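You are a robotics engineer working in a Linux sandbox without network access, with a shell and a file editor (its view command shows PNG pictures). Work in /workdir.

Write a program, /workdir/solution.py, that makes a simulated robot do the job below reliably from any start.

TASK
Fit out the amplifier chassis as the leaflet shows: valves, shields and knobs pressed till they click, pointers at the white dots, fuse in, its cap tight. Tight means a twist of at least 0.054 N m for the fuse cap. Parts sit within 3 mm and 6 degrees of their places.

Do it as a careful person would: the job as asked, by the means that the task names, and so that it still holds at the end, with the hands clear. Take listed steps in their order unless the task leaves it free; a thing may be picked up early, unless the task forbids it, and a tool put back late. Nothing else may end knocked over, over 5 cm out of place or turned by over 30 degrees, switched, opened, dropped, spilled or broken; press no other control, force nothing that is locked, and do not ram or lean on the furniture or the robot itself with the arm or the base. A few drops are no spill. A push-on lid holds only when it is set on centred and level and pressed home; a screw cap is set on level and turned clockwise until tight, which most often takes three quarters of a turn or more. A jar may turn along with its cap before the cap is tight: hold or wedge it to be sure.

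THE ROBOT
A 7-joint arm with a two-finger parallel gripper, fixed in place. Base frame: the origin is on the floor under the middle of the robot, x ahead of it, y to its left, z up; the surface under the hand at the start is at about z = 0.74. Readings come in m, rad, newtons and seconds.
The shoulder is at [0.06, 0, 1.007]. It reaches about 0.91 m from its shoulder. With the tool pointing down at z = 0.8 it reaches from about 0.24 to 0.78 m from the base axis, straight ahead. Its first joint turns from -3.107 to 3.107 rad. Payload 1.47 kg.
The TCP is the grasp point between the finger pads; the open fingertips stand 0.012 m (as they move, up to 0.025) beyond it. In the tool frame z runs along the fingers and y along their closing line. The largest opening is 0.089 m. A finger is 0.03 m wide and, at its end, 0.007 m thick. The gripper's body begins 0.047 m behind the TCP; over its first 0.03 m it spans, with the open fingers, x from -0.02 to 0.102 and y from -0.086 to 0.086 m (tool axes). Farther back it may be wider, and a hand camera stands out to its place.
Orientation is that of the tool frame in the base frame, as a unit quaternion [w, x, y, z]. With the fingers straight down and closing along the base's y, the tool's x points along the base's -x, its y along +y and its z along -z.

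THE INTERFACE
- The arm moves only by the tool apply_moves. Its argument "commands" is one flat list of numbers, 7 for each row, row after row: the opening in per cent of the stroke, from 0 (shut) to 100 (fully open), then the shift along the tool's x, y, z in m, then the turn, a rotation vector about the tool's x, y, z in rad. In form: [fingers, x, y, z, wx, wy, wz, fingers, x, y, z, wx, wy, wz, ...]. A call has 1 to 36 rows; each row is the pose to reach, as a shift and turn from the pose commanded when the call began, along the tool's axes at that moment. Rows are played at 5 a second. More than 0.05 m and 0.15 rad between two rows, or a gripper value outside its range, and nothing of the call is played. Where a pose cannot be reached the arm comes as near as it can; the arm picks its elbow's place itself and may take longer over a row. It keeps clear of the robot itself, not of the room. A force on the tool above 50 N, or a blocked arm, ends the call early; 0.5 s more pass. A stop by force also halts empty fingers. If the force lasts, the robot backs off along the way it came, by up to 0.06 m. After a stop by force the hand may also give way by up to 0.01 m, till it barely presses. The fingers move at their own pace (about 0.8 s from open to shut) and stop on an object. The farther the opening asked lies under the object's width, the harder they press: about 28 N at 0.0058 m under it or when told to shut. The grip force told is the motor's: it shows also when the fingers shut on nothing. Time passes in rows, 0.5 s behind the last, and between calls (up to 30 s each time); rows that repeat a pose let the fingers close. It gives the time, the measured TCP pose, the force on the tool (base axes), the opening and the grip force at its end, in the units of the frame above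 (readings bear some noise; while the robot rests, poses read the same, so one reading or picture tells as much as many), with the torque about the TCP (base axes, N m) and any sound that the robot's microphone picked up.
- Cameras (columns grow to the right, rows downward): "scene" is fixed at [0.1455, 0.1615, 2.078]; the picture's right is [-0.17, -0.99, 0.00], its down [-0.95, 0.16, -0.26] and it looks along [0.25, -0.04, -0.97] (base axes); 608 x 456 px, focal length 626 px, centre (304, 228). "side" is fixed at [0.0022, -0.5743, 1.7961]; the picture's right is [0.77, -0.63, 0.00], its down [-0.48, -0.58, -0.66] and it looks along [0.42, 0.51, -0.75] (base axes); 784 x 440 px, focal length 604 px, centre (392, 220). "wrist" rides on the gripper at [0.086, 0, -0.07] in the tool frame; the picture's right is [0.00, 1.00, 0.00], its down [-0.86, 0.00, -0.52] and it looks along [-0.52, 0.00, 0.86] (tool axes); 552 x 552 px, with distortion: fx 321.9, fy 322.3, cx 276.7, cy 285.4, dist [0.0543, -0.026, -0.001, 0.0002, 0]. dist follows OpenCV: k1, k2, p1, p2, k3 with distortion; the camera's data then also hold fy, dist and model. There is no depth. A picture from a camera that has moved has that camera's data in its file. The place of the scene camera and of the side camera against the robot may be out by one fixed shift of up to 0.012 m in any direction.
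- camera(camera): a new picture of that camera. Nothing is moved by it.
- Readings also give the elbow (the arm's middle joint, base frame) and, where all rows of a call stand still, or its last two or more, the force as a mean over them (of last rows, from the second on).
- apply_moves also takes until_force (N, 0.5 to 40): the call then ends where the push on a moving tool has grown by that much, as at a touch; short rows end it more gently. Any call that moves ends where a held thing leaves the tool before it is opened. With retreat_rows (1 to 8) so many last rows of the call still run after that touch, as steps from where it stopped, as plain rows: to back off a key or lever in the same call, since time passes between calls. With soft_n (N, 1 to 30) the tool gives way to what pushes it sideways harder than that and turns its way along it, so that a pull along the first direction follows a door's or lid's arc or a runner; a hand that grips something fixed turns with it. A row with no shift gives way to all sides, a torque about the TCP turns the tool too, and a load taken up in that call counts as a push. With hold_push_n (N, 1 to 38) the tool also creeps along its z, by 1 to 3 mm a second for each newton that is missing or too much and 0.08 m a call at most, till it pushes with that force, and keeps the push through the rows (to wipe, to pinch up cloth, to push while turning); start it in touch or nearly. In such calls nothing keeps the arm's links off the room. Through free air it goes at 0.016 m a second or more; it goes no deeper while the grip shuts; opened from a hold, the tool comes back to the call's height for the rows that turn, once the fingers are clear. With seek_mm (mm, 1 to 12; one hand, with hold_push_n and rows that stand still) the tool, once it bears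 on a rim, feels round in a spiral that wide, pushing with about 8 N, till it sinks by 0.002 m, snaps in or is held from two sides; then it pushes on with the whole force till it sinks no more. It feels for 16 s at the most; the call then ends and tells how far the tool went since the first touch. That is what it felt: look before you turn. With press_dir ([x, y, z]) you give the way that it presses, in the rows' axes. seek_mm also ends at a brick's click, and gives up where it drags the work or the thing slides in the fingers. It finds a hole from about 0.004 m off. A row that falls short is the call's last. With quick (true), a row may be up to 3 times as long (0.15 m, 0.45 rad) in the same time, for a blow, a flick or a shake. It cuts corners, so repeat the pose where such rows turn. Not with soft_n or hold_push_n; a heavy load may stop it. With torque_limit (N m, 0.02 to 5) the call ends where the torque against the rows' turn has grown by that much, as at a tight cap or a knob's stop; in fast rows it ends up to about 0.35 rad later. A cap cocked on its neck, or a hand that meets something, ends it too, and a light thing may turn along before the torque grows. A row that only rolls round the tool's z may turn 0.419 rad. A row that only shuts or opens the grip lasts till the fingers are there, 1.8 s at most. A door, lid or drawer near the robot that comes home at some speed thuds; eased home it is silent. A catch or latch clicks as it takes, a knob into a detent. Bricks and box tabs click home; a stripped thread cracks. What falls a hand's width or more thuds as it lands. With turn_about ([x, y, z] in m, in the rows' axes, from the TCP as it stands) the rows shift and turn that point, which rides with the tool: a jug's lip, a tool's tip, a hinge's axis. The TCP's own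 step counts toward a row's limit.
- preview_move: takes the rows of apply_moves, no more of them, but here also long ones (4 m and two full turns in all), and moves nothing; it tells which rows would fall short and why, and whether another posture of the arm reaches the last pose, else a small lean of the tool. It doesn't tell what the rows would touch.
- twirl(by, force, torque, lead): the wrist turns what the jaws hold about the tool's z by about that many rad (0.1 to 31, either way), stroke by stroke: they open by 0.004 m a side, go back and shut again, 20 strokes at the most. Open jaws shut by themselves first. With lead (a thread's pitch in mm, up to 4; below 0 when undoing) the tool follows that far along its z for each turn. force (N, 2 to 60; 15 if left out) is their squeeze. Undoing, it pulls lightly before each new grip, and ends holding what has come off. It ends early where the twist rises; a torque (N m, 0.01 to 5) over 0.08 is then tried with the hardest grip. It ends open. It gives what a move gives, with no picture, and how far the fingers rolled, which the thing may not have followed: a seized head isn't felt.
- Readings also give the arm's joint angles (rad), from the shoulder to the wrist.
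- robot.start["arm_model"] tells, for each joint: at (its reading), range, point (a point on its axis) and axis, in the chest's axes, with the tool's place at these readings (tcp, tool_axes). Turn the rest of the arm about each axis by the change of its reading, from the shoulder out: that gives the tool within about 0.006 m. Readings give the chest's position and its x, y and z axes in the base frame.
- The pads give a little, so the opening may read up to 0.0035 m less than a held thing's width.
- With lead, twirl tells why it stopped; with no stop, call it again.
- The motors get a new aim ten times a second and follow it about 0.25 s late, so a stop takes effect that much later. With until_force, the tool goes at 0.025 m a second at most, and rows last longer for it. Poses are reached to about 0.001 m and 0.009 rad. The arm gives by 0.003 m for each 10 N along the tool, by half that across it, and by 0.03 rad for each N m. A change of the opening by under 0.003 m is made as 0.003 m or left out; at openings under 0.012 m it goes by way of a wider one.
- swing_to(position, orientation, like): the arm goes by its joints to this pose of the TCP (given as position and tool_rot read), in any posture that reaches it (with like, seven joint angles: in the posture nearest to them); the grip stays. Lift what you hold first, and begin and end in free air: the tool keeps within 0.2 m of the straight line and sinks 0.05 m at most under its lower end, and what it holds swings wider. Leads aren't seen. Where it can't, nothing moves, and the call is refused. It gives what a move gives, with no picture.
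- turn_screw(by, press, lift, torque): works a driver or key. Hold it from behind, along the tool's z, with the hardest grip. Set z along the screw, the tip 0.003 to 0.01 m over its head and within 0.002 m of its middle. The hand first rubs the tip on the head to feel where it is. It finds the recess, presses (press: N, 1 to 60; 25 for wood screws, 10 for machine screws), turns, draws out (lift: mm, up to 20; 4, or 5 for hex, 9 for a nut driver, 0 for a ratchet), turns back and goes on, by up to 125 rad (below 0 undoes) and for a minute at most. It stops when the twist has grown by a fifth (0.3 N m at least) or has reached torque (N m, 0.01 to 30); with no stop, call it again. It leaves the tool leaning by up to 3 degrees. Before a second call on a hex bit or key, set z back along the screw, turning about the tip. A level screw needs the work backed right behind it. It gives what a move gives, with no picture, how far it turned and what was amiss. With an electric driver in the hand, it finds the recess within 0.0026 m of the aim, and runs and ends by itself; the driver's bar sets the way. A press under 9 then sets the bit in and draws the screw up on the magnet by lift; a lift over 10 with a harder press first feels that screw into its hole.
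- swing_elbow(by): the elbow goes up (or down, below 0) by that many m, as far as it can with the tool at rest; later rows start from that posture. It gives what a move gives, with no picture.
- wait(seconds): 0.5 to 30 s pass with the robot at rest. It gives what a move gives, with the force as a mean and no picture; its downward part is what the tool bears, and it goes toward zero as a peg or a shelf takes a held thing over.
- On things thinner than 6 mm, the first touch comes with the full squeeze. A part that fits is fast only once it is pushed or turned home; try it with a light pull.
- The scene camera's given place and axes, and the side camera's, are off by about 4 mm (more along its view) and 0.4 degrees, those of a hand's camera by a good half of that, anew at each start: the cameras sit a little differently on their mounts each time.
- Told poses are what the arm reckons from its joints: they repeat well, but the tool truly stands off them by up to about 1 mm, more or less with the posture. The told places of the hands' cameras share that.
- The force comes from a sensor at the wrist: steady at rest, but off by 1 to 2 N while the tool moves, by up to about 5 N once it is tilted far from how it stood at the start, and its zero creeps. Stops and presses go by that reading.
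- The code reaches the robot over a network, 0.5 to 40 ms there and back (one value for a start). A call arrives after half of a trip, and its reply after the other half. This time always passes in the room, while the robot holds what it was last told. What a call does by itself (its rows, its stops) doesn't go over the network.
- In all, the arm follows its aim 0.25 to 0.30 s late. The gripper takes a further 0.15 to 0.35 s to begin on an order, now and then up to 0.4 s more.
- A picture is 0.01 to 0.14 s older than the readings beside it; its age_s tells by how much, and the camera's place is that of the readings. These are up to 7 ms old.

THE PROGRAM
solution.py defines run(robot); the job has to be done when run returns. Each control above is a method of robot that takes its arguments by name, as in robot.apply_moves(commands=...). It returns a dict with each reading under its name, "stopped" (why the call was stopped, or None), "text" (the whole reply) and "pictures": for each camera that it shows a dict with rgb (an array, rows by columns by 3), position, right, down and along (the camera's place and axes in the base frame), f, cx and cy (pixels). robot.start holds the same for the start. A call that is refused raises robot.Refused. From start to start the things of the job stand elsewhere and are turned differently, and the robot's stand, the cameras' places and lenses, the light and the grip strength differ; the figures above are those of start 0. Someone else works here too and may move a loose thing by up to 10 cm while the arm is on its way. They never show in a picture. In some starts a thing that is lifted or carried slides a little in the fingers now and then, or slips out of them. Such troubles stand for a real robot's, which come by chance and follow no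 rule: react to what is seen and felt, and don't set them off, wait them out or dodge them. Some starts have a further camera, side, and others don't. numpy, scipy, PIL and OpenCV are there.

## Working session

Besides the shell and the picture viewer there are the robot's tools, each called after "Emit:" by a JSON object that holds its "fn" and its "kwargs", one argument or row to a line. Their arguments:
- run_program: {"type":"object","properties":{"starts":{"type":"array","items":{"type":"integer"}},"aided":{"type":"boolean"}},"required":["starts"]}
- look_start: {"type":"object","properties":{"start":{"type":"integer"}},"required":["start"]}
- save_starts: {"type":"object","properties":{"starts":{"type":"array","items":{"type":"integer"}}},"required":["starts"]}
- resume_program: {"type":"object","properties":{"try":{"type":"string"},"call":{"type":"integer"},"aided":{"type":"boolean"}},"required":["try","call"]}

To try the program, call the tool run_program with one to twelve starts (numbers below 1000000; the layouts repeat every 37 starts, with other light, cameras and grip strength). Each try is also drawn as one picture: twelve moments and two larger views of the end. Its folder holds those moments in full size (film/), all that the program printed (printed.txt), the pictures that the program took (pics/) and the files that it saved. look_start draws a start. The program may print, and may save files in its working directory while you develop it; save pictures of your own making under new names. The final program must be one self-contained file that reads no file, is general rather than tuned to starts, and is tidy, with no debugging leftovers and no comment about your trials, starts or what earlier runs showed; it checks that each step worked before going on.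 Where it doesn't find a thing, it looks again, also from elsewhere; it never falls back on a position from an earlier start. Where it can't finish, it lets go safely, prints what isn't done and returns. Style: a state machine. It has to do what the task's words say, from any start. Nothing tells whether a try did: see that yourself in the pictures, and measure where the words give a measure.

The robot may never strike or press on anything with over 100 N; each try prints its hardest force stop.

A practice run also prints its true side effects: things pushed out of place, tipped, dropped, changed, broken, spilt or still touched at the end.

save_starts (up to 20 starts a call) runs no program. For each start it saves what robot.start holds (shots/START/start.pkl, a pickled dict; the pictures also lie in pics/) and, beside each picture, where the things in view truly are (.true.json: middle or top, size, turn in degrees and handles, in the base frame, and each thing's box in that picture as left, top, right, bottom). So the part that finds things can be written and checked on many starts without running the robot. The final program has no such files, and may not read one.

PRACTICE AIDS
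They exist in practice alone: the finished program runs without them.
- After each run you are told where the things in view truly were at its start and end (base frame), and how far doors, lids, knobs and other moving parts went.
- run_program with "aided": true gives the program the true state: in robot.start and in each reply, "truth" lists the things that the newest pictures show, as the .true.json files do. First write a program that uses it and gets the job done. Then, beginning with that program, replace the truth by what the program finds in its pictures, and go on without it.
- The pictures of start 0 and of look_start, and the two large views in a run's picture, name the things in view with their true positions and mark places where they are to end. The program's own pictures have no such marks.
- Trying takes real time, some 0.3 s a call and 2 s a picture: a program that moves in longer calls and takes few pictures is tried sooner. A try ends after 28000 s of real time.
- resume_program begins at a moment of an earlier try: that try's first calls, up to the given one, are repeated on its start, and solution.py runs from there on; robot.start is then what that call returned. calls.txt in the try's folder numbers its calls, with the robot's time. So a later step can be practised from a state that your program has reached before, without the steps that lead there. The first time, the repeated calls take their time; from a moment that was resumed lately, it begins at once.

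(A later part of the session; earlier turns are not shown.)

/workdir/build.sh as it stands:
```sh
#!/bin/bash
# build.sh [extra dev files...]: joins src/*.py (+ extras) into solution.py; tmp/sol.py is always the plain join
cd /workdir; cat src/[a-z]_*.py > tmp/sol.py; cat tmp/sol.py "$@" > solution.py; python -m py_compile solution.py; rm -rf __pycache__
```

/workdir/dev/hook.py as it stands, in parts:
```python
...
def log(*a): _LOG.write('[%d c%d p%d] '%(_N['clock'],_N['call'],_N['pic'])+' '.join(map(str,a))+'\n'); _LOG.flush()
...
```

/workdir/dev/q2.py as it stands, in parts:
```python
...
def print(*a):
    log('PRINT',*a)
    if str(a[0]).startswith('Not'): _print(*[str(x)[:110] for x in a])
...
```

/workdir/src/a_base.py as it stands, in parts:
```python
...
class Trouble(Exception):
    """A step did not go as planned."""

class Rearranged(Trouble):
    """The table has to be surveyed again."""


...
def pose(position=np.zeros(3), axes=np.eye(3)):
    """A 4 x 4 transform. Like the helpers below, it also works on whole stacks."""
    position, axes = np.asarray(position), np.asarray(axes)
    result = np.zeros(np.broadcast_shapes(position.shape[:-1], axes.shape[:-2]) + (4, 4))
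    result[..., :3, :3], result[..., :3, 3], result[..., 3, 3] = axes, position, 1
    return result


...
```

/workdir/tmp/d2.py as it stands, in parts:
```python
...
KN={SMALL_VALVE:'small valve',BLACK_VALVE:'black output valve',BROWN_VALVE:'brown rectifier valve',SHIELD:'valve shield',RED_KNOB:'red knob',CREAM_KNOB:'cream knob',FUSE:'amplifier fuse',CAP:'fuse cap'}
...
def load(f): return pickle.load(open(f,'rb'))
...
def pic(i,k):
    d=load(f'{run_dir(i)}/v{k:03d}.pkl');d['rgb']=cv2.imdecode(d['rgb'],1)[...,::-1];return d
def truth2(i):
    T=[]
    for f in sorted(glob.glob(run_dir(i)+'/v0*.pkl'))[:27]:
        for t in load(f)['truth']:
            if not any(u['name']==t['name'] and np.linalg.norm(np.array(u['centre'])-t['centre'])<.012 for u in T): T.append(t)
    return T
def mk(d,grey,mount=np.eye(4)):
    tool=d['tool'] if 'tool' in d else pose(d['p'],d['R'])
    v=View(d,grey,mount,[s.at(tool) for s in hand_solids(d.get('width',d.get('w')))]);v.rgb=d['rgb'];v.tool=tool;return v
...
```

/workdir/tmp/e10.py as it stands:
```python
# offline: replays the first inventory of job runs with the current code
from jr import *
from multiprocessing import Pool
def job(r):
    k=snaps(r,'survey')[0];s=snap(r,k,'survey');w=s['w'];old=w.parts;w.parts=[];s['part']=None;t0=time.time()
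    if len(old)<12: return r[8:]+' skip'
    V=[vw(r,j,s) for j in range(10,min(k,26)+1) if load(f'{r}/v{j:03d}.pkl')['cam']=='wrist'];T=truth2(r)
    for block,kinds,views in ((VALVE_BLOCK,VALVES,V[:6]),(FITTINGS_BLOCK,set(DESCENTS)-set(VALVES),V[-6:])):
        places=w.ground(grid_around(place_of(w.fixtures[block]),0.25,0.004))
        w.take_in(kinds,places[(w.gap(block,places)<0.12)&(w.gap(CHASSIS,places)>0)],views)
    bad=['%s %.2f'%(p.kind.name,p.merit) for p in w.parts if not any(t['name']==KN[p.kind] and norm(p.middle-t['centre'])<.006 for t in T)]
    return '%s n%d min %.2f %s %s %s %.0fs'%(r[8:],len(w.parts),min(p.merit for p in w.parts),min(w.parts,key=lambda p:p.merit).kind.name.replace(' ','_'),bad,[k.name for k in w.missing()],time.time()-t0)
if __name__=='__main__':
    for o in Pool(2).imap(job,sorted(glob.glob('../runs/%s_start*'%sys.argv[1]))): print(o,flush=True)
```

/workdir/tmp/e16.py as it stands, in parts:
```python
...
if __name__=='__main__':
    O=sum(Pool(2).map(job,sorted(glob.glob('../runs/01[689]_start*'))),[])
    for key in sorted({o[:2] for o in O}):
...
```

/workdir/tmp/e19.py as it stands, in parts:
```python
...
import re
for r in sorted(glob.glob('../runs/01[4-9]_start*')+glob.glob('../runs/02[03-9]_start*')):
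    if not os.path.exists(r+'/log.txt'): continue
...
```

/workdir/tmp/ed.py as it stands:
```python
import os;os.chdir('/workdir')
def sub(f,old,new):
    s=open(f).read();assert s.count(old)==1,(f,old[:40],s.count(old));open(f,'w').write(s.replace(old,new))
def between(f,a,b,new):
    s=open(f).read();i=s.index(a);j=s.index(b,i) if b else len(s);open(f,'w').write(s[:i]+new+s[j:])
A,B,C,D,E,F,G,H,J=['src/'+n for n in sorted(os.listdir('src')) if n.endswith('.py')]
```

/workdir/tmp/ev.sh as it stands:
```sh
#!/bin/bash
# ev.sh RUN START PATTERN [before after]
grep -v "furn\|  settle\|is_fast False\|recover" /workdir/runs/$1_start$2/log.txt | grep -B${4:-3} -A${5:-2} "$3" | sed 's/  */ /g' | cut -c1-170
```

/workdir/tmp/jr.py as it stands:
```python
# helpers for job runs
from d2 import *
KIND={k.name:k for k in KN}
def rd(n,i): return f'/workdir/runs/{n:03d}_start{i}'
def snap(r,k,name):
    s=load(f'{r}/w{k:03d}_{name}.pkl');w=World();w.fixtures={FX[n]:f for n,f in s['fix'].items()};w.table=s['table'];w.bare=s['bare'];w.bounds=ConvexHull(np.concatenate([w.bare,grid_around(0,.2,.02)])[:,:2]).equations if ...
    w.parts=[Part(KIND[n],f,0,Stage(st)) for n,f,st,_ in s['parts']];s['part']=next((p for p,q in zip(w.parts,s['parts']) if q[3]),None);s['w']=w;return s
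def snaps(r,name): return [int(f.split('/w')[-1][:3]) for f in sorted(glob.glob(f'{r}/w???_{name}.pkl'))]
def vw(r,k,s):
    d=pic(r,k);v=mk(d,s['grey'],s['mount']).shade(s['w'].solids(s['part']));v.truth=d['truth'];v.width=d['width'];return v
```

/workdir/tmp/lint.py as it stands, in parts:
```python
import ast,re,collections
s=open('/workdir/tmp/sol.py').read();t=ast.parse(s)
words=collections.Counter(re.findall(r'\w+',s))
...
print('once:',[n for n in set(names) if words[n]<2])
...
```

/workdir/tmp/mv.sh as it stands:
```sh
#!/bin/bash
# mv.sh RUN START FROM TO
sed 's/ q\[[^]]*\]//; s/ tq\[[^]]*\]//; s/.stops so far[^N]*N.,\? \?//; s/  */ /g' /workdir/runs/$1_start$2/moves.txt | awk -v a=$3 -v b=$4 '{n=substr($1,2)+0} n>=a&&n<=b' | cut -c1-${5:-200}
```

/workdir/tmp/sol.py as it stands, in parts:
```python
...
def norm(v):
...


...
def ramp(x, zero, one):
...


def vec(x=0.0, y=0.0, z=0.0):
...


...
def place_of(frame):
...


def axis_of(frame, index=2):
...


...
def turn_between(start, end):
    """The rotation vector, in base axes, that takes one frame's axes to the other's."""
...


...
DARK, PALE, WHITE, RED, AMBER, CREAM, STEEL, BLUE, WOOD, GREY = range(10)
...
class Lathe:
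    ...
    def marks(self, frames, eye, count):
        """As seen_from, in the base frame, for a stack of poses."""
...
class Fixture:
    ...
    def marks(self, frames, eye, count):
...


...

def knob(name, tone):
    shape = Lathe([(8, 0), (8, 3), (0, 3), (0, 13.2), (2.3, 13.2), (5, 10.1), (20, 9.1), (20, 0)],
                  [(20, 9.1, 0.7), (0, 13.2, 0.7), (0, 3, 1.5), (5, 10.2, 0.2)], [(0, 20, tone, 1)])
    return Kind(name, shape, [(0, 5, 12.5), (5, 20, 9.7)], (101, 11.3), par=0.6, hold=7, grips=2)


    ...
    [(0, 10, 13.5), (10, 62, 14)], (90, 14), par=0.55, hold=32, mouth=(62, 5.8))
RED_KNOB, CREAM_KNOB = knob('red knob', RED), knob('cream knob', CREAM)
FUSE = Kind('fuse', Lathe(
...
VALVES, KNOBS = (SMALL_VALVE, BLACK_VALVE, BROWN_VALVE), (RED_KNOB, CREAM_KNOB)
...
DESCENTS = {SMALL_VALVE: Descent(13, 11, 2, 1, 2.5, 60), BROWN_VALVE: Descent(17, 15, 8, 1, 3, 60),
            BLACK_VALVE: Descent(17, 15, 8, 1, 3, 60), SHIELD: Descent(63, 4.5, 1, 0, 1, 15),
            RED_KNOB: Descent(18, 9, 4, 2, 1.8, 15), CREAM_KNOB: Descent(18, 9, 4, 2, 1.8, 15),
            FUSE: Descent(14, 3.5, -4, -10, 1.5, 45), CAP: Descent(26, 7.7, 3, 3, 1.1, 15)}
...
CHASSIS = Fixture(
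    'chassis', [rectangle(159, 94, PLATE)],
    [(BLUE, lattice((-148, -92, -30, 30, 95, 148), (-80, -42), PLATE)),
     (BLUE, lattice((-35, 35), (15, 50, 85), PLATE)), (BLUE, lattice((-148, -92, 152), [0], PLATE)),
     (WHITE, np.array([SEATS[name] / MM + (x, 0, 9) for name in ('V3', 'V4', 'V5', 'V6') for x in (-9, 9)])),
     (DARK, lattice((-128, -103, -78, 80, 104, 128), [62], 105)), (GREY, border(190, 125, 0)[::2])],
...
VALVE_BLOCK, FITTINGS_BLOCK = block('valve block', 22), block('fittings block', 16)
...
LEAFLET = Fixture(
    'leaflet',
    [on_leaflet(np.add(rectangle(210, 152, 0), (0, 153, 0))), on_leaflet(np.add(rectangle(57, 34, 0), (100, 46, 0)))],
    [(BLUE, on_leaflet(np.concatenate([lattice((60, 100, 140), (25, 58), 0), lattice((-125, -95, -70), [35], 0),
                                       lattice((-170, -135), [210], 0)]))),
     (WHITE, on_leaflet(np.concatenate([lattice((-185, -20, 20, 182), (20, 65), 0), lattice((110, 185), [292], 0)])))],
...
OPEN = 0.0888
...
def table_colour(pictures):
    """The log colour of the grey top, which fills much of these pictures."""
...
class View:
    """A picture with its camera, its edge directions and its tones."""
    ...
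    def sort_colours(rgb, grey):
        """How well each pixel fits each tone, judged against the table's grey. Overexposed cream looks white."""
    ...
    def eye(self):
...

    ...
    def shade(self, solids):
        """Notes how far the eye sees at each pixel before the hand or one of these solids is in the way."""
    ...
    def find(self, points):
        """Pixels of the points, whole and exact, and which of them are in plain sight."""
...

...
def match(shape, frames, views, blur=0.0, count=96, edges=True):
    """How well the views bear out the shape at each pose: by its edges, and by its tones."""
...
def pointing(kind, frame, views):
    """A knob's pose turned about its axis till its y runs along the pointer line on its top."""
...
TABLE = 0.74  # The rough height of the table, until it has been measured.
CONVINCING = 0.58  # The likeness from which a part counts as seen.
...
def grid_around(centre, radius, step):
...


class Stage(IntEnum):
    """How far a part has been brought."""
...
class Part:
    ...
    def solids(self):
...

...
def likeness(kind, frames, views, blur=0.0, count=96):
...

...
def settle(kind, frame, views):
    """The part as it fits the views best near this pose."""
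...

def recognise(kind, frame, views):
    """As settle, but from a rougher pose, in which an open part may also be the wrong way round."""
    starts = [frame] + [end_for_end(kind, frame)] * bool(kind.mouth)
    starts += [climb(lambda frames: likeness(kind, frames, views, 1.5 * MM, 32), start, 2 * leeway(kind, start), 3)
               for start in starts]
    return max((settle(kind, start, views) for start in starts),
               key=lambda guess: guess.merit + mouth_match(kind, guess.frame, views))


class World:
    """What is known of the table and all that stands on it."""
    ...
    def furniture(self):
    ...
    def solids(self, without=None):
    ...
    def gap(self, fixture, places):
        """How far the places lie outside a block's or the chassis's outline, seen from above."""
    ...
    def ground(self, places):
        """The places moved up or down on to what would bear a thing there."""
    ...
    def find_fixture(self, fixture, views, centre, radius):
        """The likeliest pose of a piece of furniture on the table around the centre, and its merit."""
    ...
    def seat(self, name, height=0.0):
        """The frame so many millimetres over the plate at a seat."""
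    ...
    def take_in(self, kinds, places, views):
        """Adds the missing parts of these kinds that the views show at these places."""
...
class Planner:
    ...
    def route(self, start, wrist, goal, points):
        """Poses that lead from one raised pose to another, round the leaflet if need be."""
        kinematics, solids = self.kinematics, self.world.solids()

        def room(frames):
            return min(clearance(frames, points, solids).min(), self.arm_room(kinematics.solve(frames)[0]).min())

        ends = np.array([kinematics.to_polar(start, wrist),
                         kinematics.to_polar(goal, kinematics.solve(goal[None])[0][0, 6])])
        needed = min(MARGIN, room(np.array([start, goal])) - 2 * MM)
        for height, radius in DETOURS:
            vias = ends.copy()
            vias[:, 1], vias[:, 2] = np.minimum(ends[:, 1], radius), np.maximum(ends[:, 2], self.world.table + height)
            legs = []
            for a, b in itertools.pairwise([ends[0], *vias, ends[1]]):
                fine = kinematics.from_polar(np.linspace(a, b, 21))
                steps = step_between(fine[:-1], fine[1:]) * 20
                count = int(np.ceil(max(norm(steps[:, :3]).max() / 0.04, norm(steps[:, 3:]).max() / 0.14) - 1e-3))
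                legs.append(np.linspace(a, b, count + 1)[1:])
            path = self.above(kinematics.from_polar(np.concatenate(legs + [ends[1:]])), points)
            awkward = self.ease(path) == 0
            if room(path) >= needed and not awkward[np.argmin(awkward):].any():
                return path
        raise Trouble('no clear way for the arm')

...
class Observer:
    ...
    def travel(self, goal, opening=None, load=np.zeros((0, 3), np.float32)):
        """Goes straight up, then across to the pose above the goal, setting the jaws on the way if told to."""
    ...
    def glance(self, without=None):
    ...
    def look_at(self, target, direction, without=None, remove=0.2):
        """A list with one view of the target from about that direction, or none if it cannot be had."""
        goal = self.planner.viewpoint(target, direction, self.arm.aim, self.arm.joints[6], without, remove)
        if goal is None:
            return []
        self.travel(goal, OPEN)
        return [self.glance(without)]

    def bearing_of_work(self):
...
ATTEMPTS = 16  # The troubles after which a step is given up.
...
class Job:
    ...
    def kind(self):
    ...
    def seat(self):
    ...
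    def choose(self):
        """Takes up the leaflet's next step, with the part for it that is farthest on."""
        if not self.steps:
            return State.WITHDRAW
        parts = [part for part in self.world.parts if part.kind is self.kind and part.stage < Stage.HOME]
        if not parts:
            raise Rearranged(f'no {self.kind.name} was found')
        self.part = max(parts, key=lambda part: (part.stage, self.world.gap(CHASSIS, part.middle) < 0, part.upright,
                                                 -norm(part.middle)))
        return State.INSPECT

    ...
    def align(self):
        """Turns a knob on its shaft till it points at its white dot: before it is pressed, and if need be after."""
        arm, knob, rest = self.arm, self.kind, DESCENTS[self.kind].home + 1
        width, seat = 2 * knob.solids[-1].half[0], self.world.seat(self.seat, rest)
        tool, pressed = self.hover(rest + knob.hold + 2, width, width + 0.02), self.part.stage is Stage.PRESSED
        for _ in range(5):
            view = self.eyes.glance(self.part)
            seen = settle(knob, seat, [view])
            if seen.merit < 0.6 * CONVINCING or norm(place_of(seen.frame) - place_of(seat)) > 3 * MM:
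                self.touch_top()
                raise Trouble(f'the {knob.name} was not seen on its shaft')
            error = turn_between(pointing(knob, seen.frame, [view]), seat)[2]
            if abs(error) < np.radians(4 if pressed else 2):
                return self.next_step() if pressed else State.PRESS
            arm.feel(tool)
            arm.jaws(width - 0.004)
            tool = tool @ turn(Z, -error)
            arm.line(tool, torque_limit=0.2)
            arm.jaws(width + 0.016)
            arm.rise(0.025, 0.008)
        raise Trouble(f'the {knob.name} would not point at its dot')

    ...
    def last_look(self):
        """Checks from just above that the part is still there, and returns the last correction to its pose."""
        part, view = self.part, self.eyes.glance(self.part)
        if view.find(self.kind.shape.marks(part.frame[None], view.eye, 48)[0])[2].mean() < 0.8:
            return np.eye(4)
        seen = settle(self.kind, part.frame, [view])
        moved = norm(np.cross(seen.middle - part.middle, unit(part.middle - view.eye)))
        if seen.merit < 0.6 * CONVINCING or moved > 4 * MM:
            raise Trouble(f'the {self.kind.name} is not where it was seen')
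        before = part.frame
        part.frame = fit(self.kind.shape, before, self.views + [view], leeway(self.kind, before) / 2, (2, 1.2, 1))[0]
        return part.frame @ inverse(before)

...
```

View /workdir/tmp/a.png

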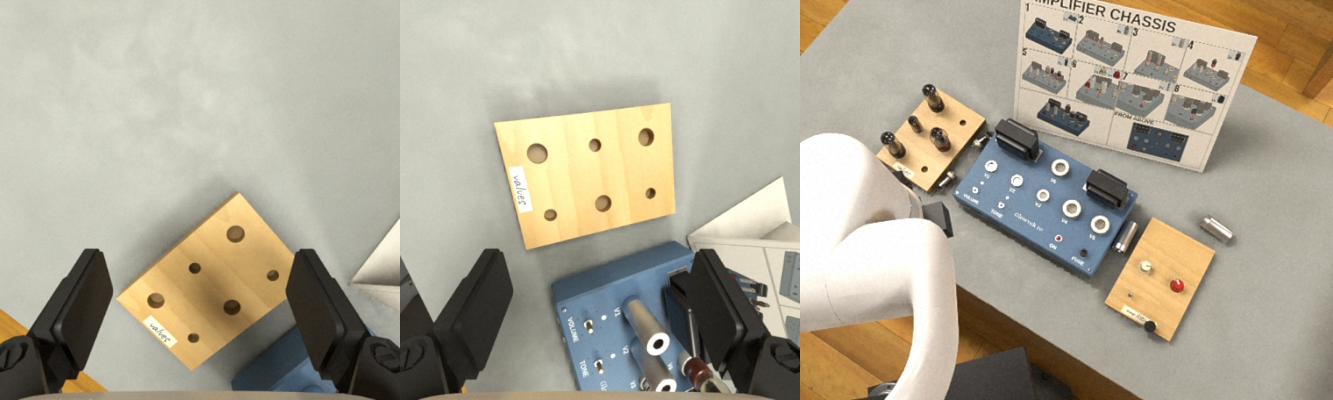

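```bash
cd /workdir && grep -n "^class Trouble" -A8 src/a_base.py; sed -n 1,32p src/a_base.py; cd tmp; cat > p1.py <<'E'
from ed import *
sub(A,"class Rearranged(Trouble):",'''class NoWay(Trouble):
    """No clear path leads to a pose."""


class Rearranged(Trouble):''')
sub(F,"raise Trouble('no clear way for the arm')","raise NoWay('no clear way for the arm')")
sub(H,'''        if goal is None:
            return []
        self.travel(goal, OPEN)
        return [self.glance(without)]
''','''        if goal is not None:
            with contextlib.suppress(NoWay):
                self.travel(goal, OPEN)
                return [self.glance(without)]
        return []
''')
sub(J,'''        if not parts:
            raise Rearranged''','''        if not parts:
            self.troubles += ATTEMPTS // 5
            raise Rearranged''')
E
python p1.py; cd ..; ./build.sh; python tmp/lint.py; tmp/ev.sh 024 217 "fingers met" 8 14 | grep -v "furn\|settle" | cut -c1-150;  tmp/mv.sh 024 217 389 392
```

```text
20:class Trouble(Exception):
21-    """A step did not go as planned."""
22-
23-
24-class Rearranged(Trouble):
25-    """The table has to be surveyed again."""
26-
27-
28-# ------------------------------------------------------------------------------------ geometry
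"""Fits out the valve amplifier chassis as its leaflet shows.

The hand camera finds the furniture and the parts by matching their known shapes to the edges and
colours of several pictures. A state machine then takes the leaflet's steps in order: it fetches
each part, stands it up if it lies about, sets it in by touch, presses or screws it home and checks it.
"""
import collections
import contextlib
import functools
import itertools
from dataclasses import dataclass, replace
from enum import Enum, IntEnum, auto

import cv2
import numpy as np
from scipy.spatial import ConvexHull, cKDTree
from scipy.spatial.transform import Rotation


class Trouble(Exception):
    """A step did not go as planned."""


class Rearranged(Trouble):
    """The table has to be surveyed again."""


# ------------------------------------------------------------------------------------ geometry

MM = 0.001
X, Y, Z = np.eye(3)

once: ['screw', 'press', 'align', 'recover', 'withdraw', 'choose', '__post_init__', 'set_down']
1997
[666 c366 p67] insert (0s)
[671 c369 p67] touch_top h 6.3 (0s)
[681 c381 p67] PRINT Done: the black valve at V4.
[681 c381 p67] press (0s)
[681 c381 p67] choose ======== black valve V5 (0s)
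[688 c385 p69] seen n2 0.92 mouth 0.00
[688 c385 p69] inspect true-est [-0.3 0.8 0.5] tilt 92/92 yaw -176.0/86.7 -> LAID_OUT lean 2 slant 90 w 28 cost 16.9 (3s)
[699 c389 p70] last_look true-est [-0.3 1. 0.5] tilt 92/92 yaw -176.0/86.9 (0s)
[702 c391 p70] PRINT pick: the fingers met something on their way to the black valve
[713 c397 p72] seen n2 0.91 mouth 0.00
[713 c397 p72] inspect true-est [-0.5 0.8 0.5] tilt 92/92 yaw -176.0/86.8 -> LAID_OUT lean 10 slant 90 w 28 cost 20.5 (3s)
[725 c401 p73] last_look true-est [-0.3 0.8 0.5] tilt 92/92 yaw -176.0/86.2 (0s)
[732 c405 p73] pick (0s)
[743 c408 p73] carry w 28.8 g22 true-est [ -4.3 206.4 14.6] tilt 92/92 yaw -176.0/-24.3 plan [ -4.5 206.4 14.1] til (0s)
[749 c412 p73] set_down true-est [ -82.7 -189.7 0.5] tilt 92/92 yaw -176.0/157.3 (0s)
[756 c417 p75] seen n2 0.89 mouth 0.00
[756 c417 p75] inspect true-est [-0.6 1. 1.5] tilt 92/92 yaw -88.0/157.0 -> SET_IN lean 62 slant 30 w 28 cost 2.7 (2s)
[768 c422 p76] last_look true-est [-0.7 1.1 1.5] tilt 92/92 yaw -88.0/156.7 (0s)
[775 c426 p76] pick (0s)
[785 c429 p76] carry w 28.8 g22 true-est [71.9 1.4 -1.2] tilt 0/0 yaw 41.0/-59.2 plan [72.4 1.4 -1.6] tilt 0 (0s)
[785 c430 p77] check_chassis [444.84 -50.59 739.64] -59.42 (0s)
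[788 c432 p77] height_of 12.5
[793 c437 p77] sinks 6.9
c390 t700.5 p[330.7 232.9 802.9] f[-0.4 -0.2 0.6] w38.4 g0.1 []
c391 t702.5 p[331.3 233.3 783.4] f[-0.8 -0.9 2.3] w38.4 g0.1 ['touch']
c392 t704.3 p[330.5 232.4 925.6] f[-0.3 -0.2 -0.2] w38.4 g0.0 []
```

```bash
cd /workdir/tmp; cat > e20.py <<'E'
# margins of the survey thresholds over all logged runs
from pl import *
from multiprocessing import Pool
def job(r):
    if not snaps(r,'survey'): return
    k=snaps(r,'survey')[0];s=snap(r,k,'survey');w=s['w']
    if len(w.parts)<12: return
    w.parts=[];s['part']=None;V=[vw(r,j,s) for j in range(3,min(k,26)+1) if load(f'{r}/v{j:03d}.pkl')['cam']=='wrist']
    row=[match(CHASSIS,w.fixtures[CHASSIS][None],V)[0][0]];sc=pic(r,1);sc=[pic(r,j) for j in range(7,11) if pic(r,j)['cam']=='scene'][0];sc=View(sc,table_colour([sc]));u=World()
    for fx in (CHASSIS,FITTINGS_BLOCK,VALVE_BLOCK,LEAFLET):
        S=[v.shade(u.furniture()) for v in V[:6]+[sc]*(fx is LEAFLET)];row.append(match(fx,w.fixtures[fx][None],S,edges=False)[1][0]);u.fixtures[fx]=w.fixtures[fx]
    return r[8:].replace('_start','/'),row+[len(w.bare)]
if __name__=='__main__':
    O=[o for o in Pool(2).map(job,sorted(glob.glob('../runs/01[4-9]_start*')+glob.glob('../runs/02[03-9]_start*'))) if o];print(len(O))
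    for i,n in enumerate(['edges>.48','chassis>.45','fit>.45','valve>.45','leaf>.45','bare']):
        O.sort(key=lambda o:o[1][i]);print(n,' '.join('%s:%.2f'%(o[0],o[1][i]) for o in O[:4]),'median %.2f'%O[len(O)//2][1][i])
E
python e20.py; cd ..; L="runs/01[689]_start*/log.txt runs/02[34]_start*/log.txt"; echo furn; grep -h " furn " $L | grep -o "[a-z]* -\?[0-9.]*/[0-9.]*" | tr '/' ' ' | awk '$3>0.33' | sort -k2 -n | head -6 | tr '\n' ';'; echo; echo settle; grep -h " settle " $L | awk '{print $6}' | sort -n | head -30 | tr '\n' ' '; echo; echo seen;  grep -h " seen " runs/024*/log.txt | awk '{print $6,$5}' | sort -n | head -8 | tr '\n' ' '
```

```text
57
edges>.48 014/20:0.68 019/57:0.69 017/18:0.69 019/33:0.69 median 0.72
chassis>.45 024/217:0.79 018/11:0.81 018/17:0.81 020/39:0.82 median 0.85
fit>.45 019/36:0.77 015/1:0.79 024/215:0.81 017/45:0.82 median 0.88
valve>.45 018/30:0.64 017/45:0.67 019/36:0.71 014/9:0.71 median 0.81
leaf>.45 014/26:0.51 017/18:0.59 017/12:0.60 018/28:0.62 median 0.77
bare 017/15:5316.00 015/27:5436.00 017/45:5469.00 018/22:5498.00 median 5908.00
furn
cha 0.41 0.34;cha 0.41 0.42;cha 0.42 0.36;cha 0.43 0.36;cha 0.43 0.53;cha 0.43 0.63;
settle
-0.02 -0.00 -0.00 0.00 0.07 0.26 0.45 0.50 0.52 0.54 0.59 0.60 0.60 0.61 0.62 0.63 0.64 0.64 0.65 0.66 0.67 0.67 0.67 0.68 0.68 0.69 0.70 0.72 0.72 0.72 
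seen
0.66 n2 0.68 n2 0.72 n2 0.75 n2 0.78 n4 0.81 n2 0.87 n2 0.87 n2 
```

```bash
cd /workdir/tmp; sed -n '/^def block/,/^CHASSIS/p' ../src/b_shapes.py | head -12; grep -n "^LEAFLET = " -B3 -A8 ../src/b_shapes.py; cat > e21.py <<'E'
# fixture finding with the exposure scaled
from pl import *
from multiprocessing import Pool
def job(r):
    k=snaps(r,'survey')[0];s=snap(r,k,'survey');w=s['w'];D=[pic(r,j) for j in range(3,11)];n=[d['cam'] for d in D].index('scene');out=r[8:].replace('_start','/')
    for level in (None,115,210):
        gain=1 if level is None else level/np.exp(s['grey']).mean();E=[dict(d,rgb=np.uint8(np.clip(d['rgb']*gain,0,255))) for d in D[:n]]
        g=table_colour(E);V=[mk(d,g,np.eye(4)) for d in E];sc=View(D[n],table_colour([D[n]]));u=World();c=vec(*V[n//2].eye[:2],TABLE);out+=' |'
        for fx in (CHASSIS,FITTINGS_BLOCK,VALVE_BLOCK,LEAFLET):
            f,m=u.find_fixture(fx,[v.shade(u.furniture()) for v in V+[sc]*(fx is LEAFLET)],c,.5);u.fixtures[fx]=f;c=place_of(u.fixtures[CHASSIS])
            out+=' %.2f/%.0f'%(m,1000*min(norm(place_of(f)-place_of(x)) for x in w.fixtures.values()))
    return out
if __name__=='__main__':
    for o in Pool(2).imap(job,[rd(*map(int,a.split('/'))).replace('/workdir','..') for a in sys.argv[1:]]): print(o,flush=True)
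E
time python e21.py 14/26 17/18 17/12 18/28 18/30 17/45 19/36 24/217
```

```text
def block(name, height):
    return Fixture(name, [rectangle(70, 100, height)],
                   [(WOOD, border(60, 94, height)), (WOOD, lattice([0], (-50, -20, 20, 50), height)),
                    (GREY, border(86, 116, 0)), (CREAM, lattice((-25, -8, 8, 25), [-84], height))],
                   [Solid.box((-70, 70), (-100, 100), (0, height))])


@dataclass(eq=False)
class Kind:
    """A sort of part.

    bulk: the cylinders (from, to, radius) that it fills, the lowest first and the best to grip last.
234-    + [(WHITE_DOT, vec(x, -44.1, PLATE) * MM) for x in (-120, -60)])
235-VALVE_BLOCK, FITTINGS_BLOCK = block('valve block', 22), block('fittings block', 16)
236-LEAFLET_FACE = shift(y=-0.0965) @ turn(X, np.radians(60))
237:LEAFLET = Fixture(
238-    'leaflet',
239-    [on_leaflet(np.add(rectangle(210, 152, 0), (0, 153, 0))), on_leaflet(np.add(rectangle(57, 34, 0), (100, 46, 0)))],
240-    [(BLUE, on_leaflet(np.concatenate([lattice((60, 100, 140), (25, 58), 0), lattice((-125, -95, -70), [35], 0),
241-                                       lattice((-170, -135), [210], 0)]))),
242-     (WHITE, on_leaflet(np.concatenate([lattice((-185, -20, 20, 182), (20, 65), 0), lattice((110, 185), [292], 0)])))],
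243-    [Solid.box((-210, 210), (0, 306), (-6, 0)).at(LEAFLET_FACE), Solid.box((-210, 210), (55, 97), (0, 265)),
244-     Solid.box((-210, 210), (0, 55), (0, 165)), Solid.box((-210, 210), (-50, 0), (0, 78))])
245-
014/26 | 0.88/1 0.86/1 0.79/1 0.67/9 | 0.88/1 0.83/1 0.78/1 0.67/9 | 0.88/1 0.74/1 0.61/1 0.70/12
017/18 | 0.91/4 0.90/4 0.83/4 0.73/9 | 0.90/4 0.91/5 0.82/4 0.73/9 | 0.90/5 0.88/5 0.52/4 0.73/9
017/12 | 0.89/2 0.89/1 0.80/2 0.71/3 | 0.89/2 0.90/1 0.79/2 0.71/3 | 0.88/1 0.84/1 0.54/58 0.73/3
018/28 | 0.85/2 0.89/2 0.83/5 0.67/4 | 0.86/2 0.89/2 0.84/5 0.68/3 | 0.85/2 0.84/2 0.55/5 0.66/3
018/30 | 0.88/2 0.87/1 0.67/2 0.86/7 | 0.91/2 0.87/1 0.64/2 0.86/8 | 0.88/2 0.84/2 0.53/63 0.86/8
017/45 | 0.89/4 0.86/2 0.74/3 0.89/5 | 0.89/4 0.85/2 0.74/2 0.89/5 | 0.89/4 0.81/3 0.62/63 0.88/5
019/36 | 0.89/3 0.78/3 0.73/2 0.71/2 | 0.89/3 0.73/1 0.72/2 0.71/7 | 0.89/1 0.64/3 0.60/4 0.71/6
024/217 | 0.82/4 0.88/3 0.87/2 0.89/2 | 0.82/4 0.82/1 0.87/4 0.89/2 | 0.82/4 0.81/3 0.76/2 0.91/3
real	4m9.576s
user	7m22.761s
sys	0m38.927s
```

```bash
cd /workdir/tmp; cat > p1.py <<'E'
from ed import *
between(C,"    def sort_colours(","    @property",'''    def sort_colours(rgb, grey):
        """How well each pixel fits each tone, judged against the table's grey. Glare bleaches cream and wood."""
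        logs, glare = np.log(rgb + 4) - grey, ramp(rgb.max(-1), 235, 248)
        light, red, yellow = logs.mean(-1), logs[..., 0] - logs[..., 1], logs[..., 1] - logs[..., 2]
        warm = red + yellow
        plain, lit = ramp(abs(warm), 0.42, 0.25), ramp(light, -1.1, -0.7)
        tinted = np.maximum(ramp(warm, 0.06, 0.13), glare * plain)
        tanned = np.maximum(ramp(warm, 0.28, 0.4), glare * ramp(yellow, 0.08, 0.16))
        tones = {DARK: ramp(light, -0.35, -0.8), PALE: ramp(light, -0.5, 0.05) * plain,
                 WHITE: ramp(light, -0.05, 0.15) * plain, RED: ramp(red - yellow, 0, 0.15) * ramp(red, 0.15, 0.3),
                 AMBER: ramp(red - yellow, -0.2, -0.05) * ramp(red, 0.25, 0.4),
                 CREAM: tinted * ramp(warm, 0.45, 0.33) * lit, STEEL: plain * lit,
                 BLUE: ramp(warm, -0.15, -0.3), GREY: ramp(abs(warm), 0.16, 0.09) * lit,
                 WOOD: tanned * ramp(warm, 0.9, 0.72) * ramp(yellow - red, 0, 0.06) * lit}
        return np.uint8(255 * np.stack([tones[tone] for tone in sorted(tones)], -1))

''')
E
python p1.py; cd ..; ./build.sh; python tmp/lint.py; cd tmp; sed -i 's/(None,115,210)/(None,210)/' e21.py; python e21.py 17/18 17/12 18/28 18/30 17/45 19/36
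```

```text
once: ['press', 'set_down', 'choose', 'screw', 'withdraw', '__post_init__', 'recover', 'align']
1999
017/18 | 0.91/4 0.90/4 0.87/4 0.73/9 | 0.90/5 0.91/5 0.72/5 0.73/9
017/12 | 0.89/2 0.92/2 0.86/2 0.71/3 | 0.88/1 0.90/1 0.82/2 0.73/3
018/28 | 0.85/2 0.89/2 0.87/5 0.67/4 | 0.85/2 0.89/2 0.79/5 0.66/3
018/30 | 0.88/2 0.90/2 0.88/1 0.86/7 | 0.88/2 0.89/2 0.77/2 0.86/8
017/45 | 0.89/4 0.87/3 0.88/3 0.89/5 | 0.89/4 0.85/3 0.72/3 0.88/5
019/36 | 0.89/3 0.89/2 0.81/2 0.71/2 | 0.89/1 0.88/3 0.88/6 0.71/6
```

```bash
cd /workdir/tmp; cat > e22.py <<'E'
# inventory, orientation and pointer under degraded pictures
from pl import *
from multiprocessing import Pool
def dv(r,j,s,mode):
    d=pic(r,j);level={'bright':210,'dim':115}[mode];gain=level/np.exp(s['grey']).mean();im=np.float32(d['rgb'])*gain
    if mode=='dim': im=cv2.GaussianBlur(im,(0,0),.6)+np.random.default_rng(j).normal(size=im.shape)*2.5
    v=mk(dict(d,rgb=np.uint8(np.clip(im,0,255))),s['grey']+np.log(gain),s['mount']).shade(s['w'].solids(s['part']));v.truth=d['truth'];return v
def job(a):
    r,mode=a;k=snaps(r,'survey')[0];s=snap(r,k,'survey');w=s['w'];w.parts=[];s['part']=None
    V=[dv(r,j,s,mode) for j in range(10,min(k,26)+1) if load(f'{r}/v{j:03d}.pkl')['cam']=='wrist'];T=truth2(r)
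    for block,kinds,views in ((VALVE_BLOCK,VALVES,V[:6]),(FITTINGS_BLOCK,set(DESCENTS)-set(VALVES),V[-6:])):
        places=w.ground(grid_around(place_of(w.fixtures[block]),0.25,0.004))
        w.take_in(kinds,places[(w.gap(block,places)<0.12)&(w.gap(CHASSIS,places)>0)],views)
    bad=['%s %.2f'%(p.kind.name,p.merit) for p in w.parts if not any(t['name']==KN[p.kind] and norm(p.middle-t['centre'])<.006 for t in T)]
    lo=min(w.parts,key=lambda p:p.merit);out='%s %s n%d %s %.2f %s'%(r[8:].replace('_start','/'),mode,len(w.parts),lo.kind.name,lo.merit,bad)
    for k in snaps(r,'inspect'):
        s=snap(r,k,'inspect');p=s['part']
        if p is None or not (p.kind.mouth or p.kind in KNOBS): continue
        V=[dv(r,j,s,mode) for j in (k-1,k)]
        if not any(t['name']==KN[p.kind] and norm(p.middle-t['centre'])<.004 for t in V[1].truth): continue
        q=recognise(p.kind,p.frame,V)
        if q.merit<.55 or axis_of(q.frame)@axis_of(p.frame)<.9: out+=' INSPECT %s %d %.2f'%(p.kind.name,k,q.merit)
    for k in snaps(r,'align'):
        s=snap(r,k,'align');ps=[p for p in s['w'].parts if p.kind in KNOBS and p.stage>=Stage.SET_IN];p=s['part']=max(ps,key=lambda p:p.kind is CREAM_KNOB);seat=s['w'].seat('TONE' if p.kind is CREAM_KNOB else 'VOLUME',3);e=[]
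        for v in (vw(r,k,s),dv(r,k,s,mode)):
            q=settle(p.kind,seat,[v])
            try: e.append(np.degrees(turn_between(pointing(p.kind,q.frame,[v]),seat)[2]))
            except Trouble: e.append(99)
        if abs(e[0]-e[1])>1.5 or q.merit<.5: out+=' ALIGN %s %d %.2f %.0f %.0f'%(p.kind.name,k,q.merit,*e)
    return out
if __name__=='__main__':
    for o in Pool(2).imap(job,[(r,m) for r in sorted(glob.glob('../runs/%s_start*'%sys.argv[1])) for m in ('bright','dim')]): print(o,flush=True)
E
timeout 570 python e22.py 019
```

```text
019/32 bright n12 black valve 0.76 []
019/32 dim n12 black valve 0.70 [] ALIGN cream knob 78 1.05 -1 1
019/33 bright n12 black valve 0.78 []
019/33 dim n12 black valve 0.72 []
019/34 bright n12 fuse cap 0.91 []
019/34 dim n12 fuse cap 0.87 []
019/36 bright n12 fuse cap 0.84 []
019/36 dim n12 cream knob 0.68 [] INSPECT cream knob 89 0.54
019/43 bright n12 black valve 0.83 []
019/43 dim n12 black valve 0.74 []
019/57 bright n12 black valve 0.81 []
019/57 dim n12 black valve 0.73 []
019/61 bright n12 fuse cap 0.89 []
019/61 dim n12 black valve 0.83 [] ALIGN cream knob 98 0.47 2 2
```

```bash
cd /workdir/tmp; cat > t8.py <<'E'
from pl import *
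O=[];Q=[]
for r in sorted(glob.glob('../runs/01[689]_start*')+glob.glob('../runs/02[34]_start*')):
    for k in snaps(r,'align'):
        s=snap(r,k,'align');p=s['part']=max([p for p in s['w'].parts if p.kind in KNOBS and p.stage>=Stage.SET_IN],key=lambda p:p.kind is CREAM_KNOB);seat=s['w'].seat('TONE' if p.kind is CREAM_KNOB else 'VOLUME',3)
        v=vw(r,k,s);q=settle(p.kind,seat,[v]);O.append((round(float(q.merit),2),p.kind.name[:3],r[8:],k,np.ravel(match(p.kind.shape,q.frame[None],[v])).round(2).tolist(),round(float(norm(place_of(q.frame)-place_of(seat))*1000),1)))
    for k in snaps(r,'last_look'):
        s=snap(r,k,'last_look');p=s['part'];v=vw(r,k,s)
        if v.find(p.kind.shape.marks(p.frame[None],v.eye,48)[0])[2].mean()>=.8 and any(t['name']==KN[p.kind] and norm(p.middle-t['centre'])<.004 for t in v.truth): Q.append((round(float(likeness(p.kind,p.frame[None],[v])[0]),2),p.kind.name,int(p.upright)))
O.sort();Q.sort();print(len(O),*O[:7],sep='\n');print(max(o[5] for o in O),len(Q),Q[:10])
E
python t8.py
```

```text
116
(0.44, 'cre', '018_start28', 88, [0.64, 0.33], 0.4)
(0.5, 'cre', '019_start61', 98, [0.66, 0.36], 0.8)
(0.6, 'cre', '016_start68', 137, [0.67, 0.43], 0.8)
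(0.66, 'cre', '019_start61', 97, [0.71, 0.45], 0.2)
(0.66, 'cre', '023_start213', 147, [0.69, 0.46], 0.9)
(0.68, 'cre', '018_start28', 87, [0.73, 0.45], 0.5)
(0.73, 'cre', '018_start17', 87, [0.71, 0.49], 1.1)
1.7 437 [(0.51, 'shield', 0), (0.55, 'black valve', 0), (0.55, 'shield', 0), (0.57, 'cream knob', 1), (0.6, 'black valve', 0), (0.6, 'shield', 0), (0.61, 'black valve', 0), (0.61, 'small valve', 1), (0.62, 'fuse cap', 0), (0.62, 'shield', 1)]
```

```bash
cd /workdir/tmp; cat > p1.py <<'E'
from ed import *
sub(B,"def knob(name, tone):","def knob(name, zones):")
sub(B,"(5, 10.2, 0.2)], [(0, 20, tone, 1)])","(5, 10.2, 0.2)], zones)")
sub(B,"RED_KNOB, CREAM_KNOB = knob('red knob', RED), knob('cream knob', CREAM)","RED_KNOB = knob('red knob', [(0, 20, RED, 1)])\nCREAM_KNOB = knob('cream knob', [(0, 20, CREAM, 1), (0, 20, PALE, 0.35)])")
E
python p1.py; cd ..; ./build.sh; python tmp/lint.py; cd tmp; python t8.py | head -4; timeout 500 python e10.py '0[12][49]' > e10.out; grep -v "n12 .* \[\] \[\]" e10.out; wc -l e10.out; cd ..; ./build.sh dev/hook.py dev/q2.py
```

```text
once: ['__post_init__', 'set_down', 'withdraw', 'press', 'choose', 'align', 'screw', 'recover']
2000
116
(0.29, 'cre', '018_start28', 88, [0.64, 0.21], 0.4)
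(0.33, 'cre', '019_start61', 98, [0.62, 0.25], 0.4)
(0.5, 'cre', '018_start17', 87, [0.69, 0.35], 1.5)
014_start1 skip
24 e10.out
```

```bash
cd /workdir/tmp; cat > p1.py <<'E'
from ed import *
sub(B,"def knob(name, zones):","def knob(name, tone):")
sub(B,"(5, 10.2, 0.2)], zones)","(5, 10.2, 0.2)], [(0, 20, tone, 1)])")
sub(B,"RED_KNOB = knob('red knob', [(0, 20, RED, 1)])\nCREAM_KNOB = knob('cream knob', [(0, 20, CREAM, 1), (0, 20, PALE, 0.35)])","RED_KNOB, CREAM_KNOB = knob('red knob', RED), knob('cream knob', CREAM)")
E
python p1.py; cd ..; ./build.sh; cd tmp; cat > t9.py <<'E'
from pl import *
T=[]
for n,i,k in ((18,28,88),(19,61,98),(16,68,137),(23,213,147),(18,17,87)):
    r=rd(n,i);s=snap(r,k,'align');p=s['part']=[p for p in s['w'].parts if p.kind is CREAM_KNOB][0];v=vw(r,k,s);q=settle(p.kind,s['w'].seat('TONE',3),[v]);d=pic(r,k)
    px,cells,seen=v.find(p.kind.shape.marks(q.frame[None],v.eye,96)[2][0]);L=(np.log(cv2.GaussianBlur(np.float32(d['rgb']),(0,0),.9)+4)-s['grey'])[cells]
    print(i,seen.mean(),'warm',np.quantile(L[:,0]-L[:,2],[.1,.3,.5,.7,.9]).round(2),'light',np.quantile(L.mean(1),[.1,.5,.9]).round(2));T.append(cv2.resize(cv2.getRectSubPix(d['rgb'],(110,110),tuple(map(float,px.mean(0)))),None,fx=1.6,fy=1.6))
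cv2.imwrite('a.png',np.hstack(T)[...,::-1])
E
rm -f a.png; python t9.py
```

```text
28 0.9791666666666666 warm [-0.02  0.18  0.21  0.48  0.53] light [-1.51 -1.15 -0.35]
61 0.9583333333333334 warm [0.08 0.21 0.27 0.46 0.5 ] light [-1.32 -1.04 -0.36]
68 0.9791666666666666 warm [0.11 0.18 0.25 0.41 0.45] light [-1.2  -0.89 -0.17]
213 1.0 warm [0.12 0.18 0.25 0.56 0.6 ] light [-1.43 -0.9  -0.23]
17 1.0 warm [0.12 0.16 0.22 0.41 0.47] light [-1.32 -0.77 -0.22]
```

View /workdir/tmp/a.png

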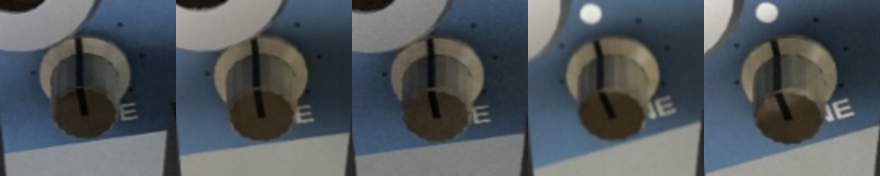

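```bash
cd /workdir/tmp; cat > p1.py <<'E'
from ed import *
sub(D,"def recognise(",'''def shows_under_hand(part, view):
    """Whether a close view bears out the part. In the hand's shadow its colour may be lost, but not its edges."""
    edges = match(part.kind.shape, part.frame[None], [view])[0][0]
    return part.merit > 0.6 * CONVINCING or edges > 0.75 * part.kind.par


def recognise(''')
sub(J,"if seen.merit < 0.6 * CONVINCING or norm(place_of(seen.frame)","if not shows_under_hand(seen, view) or norm(place_of(seen.frame)")
sub(J,"if seen.merit < 0.6 * CONVINCING or moved","if not shows_under_hand(seen, view) or moved")
E
python p1.py; cd ..; ./build.sh; python tmp/lint.py; ./build.sh dev/hook.py dev/q2.py
```

```text
once: ['screw', 'set_down', 'choose', 'withdraw', '__post_init__', 'recover', 'align', 'press']
2005
```

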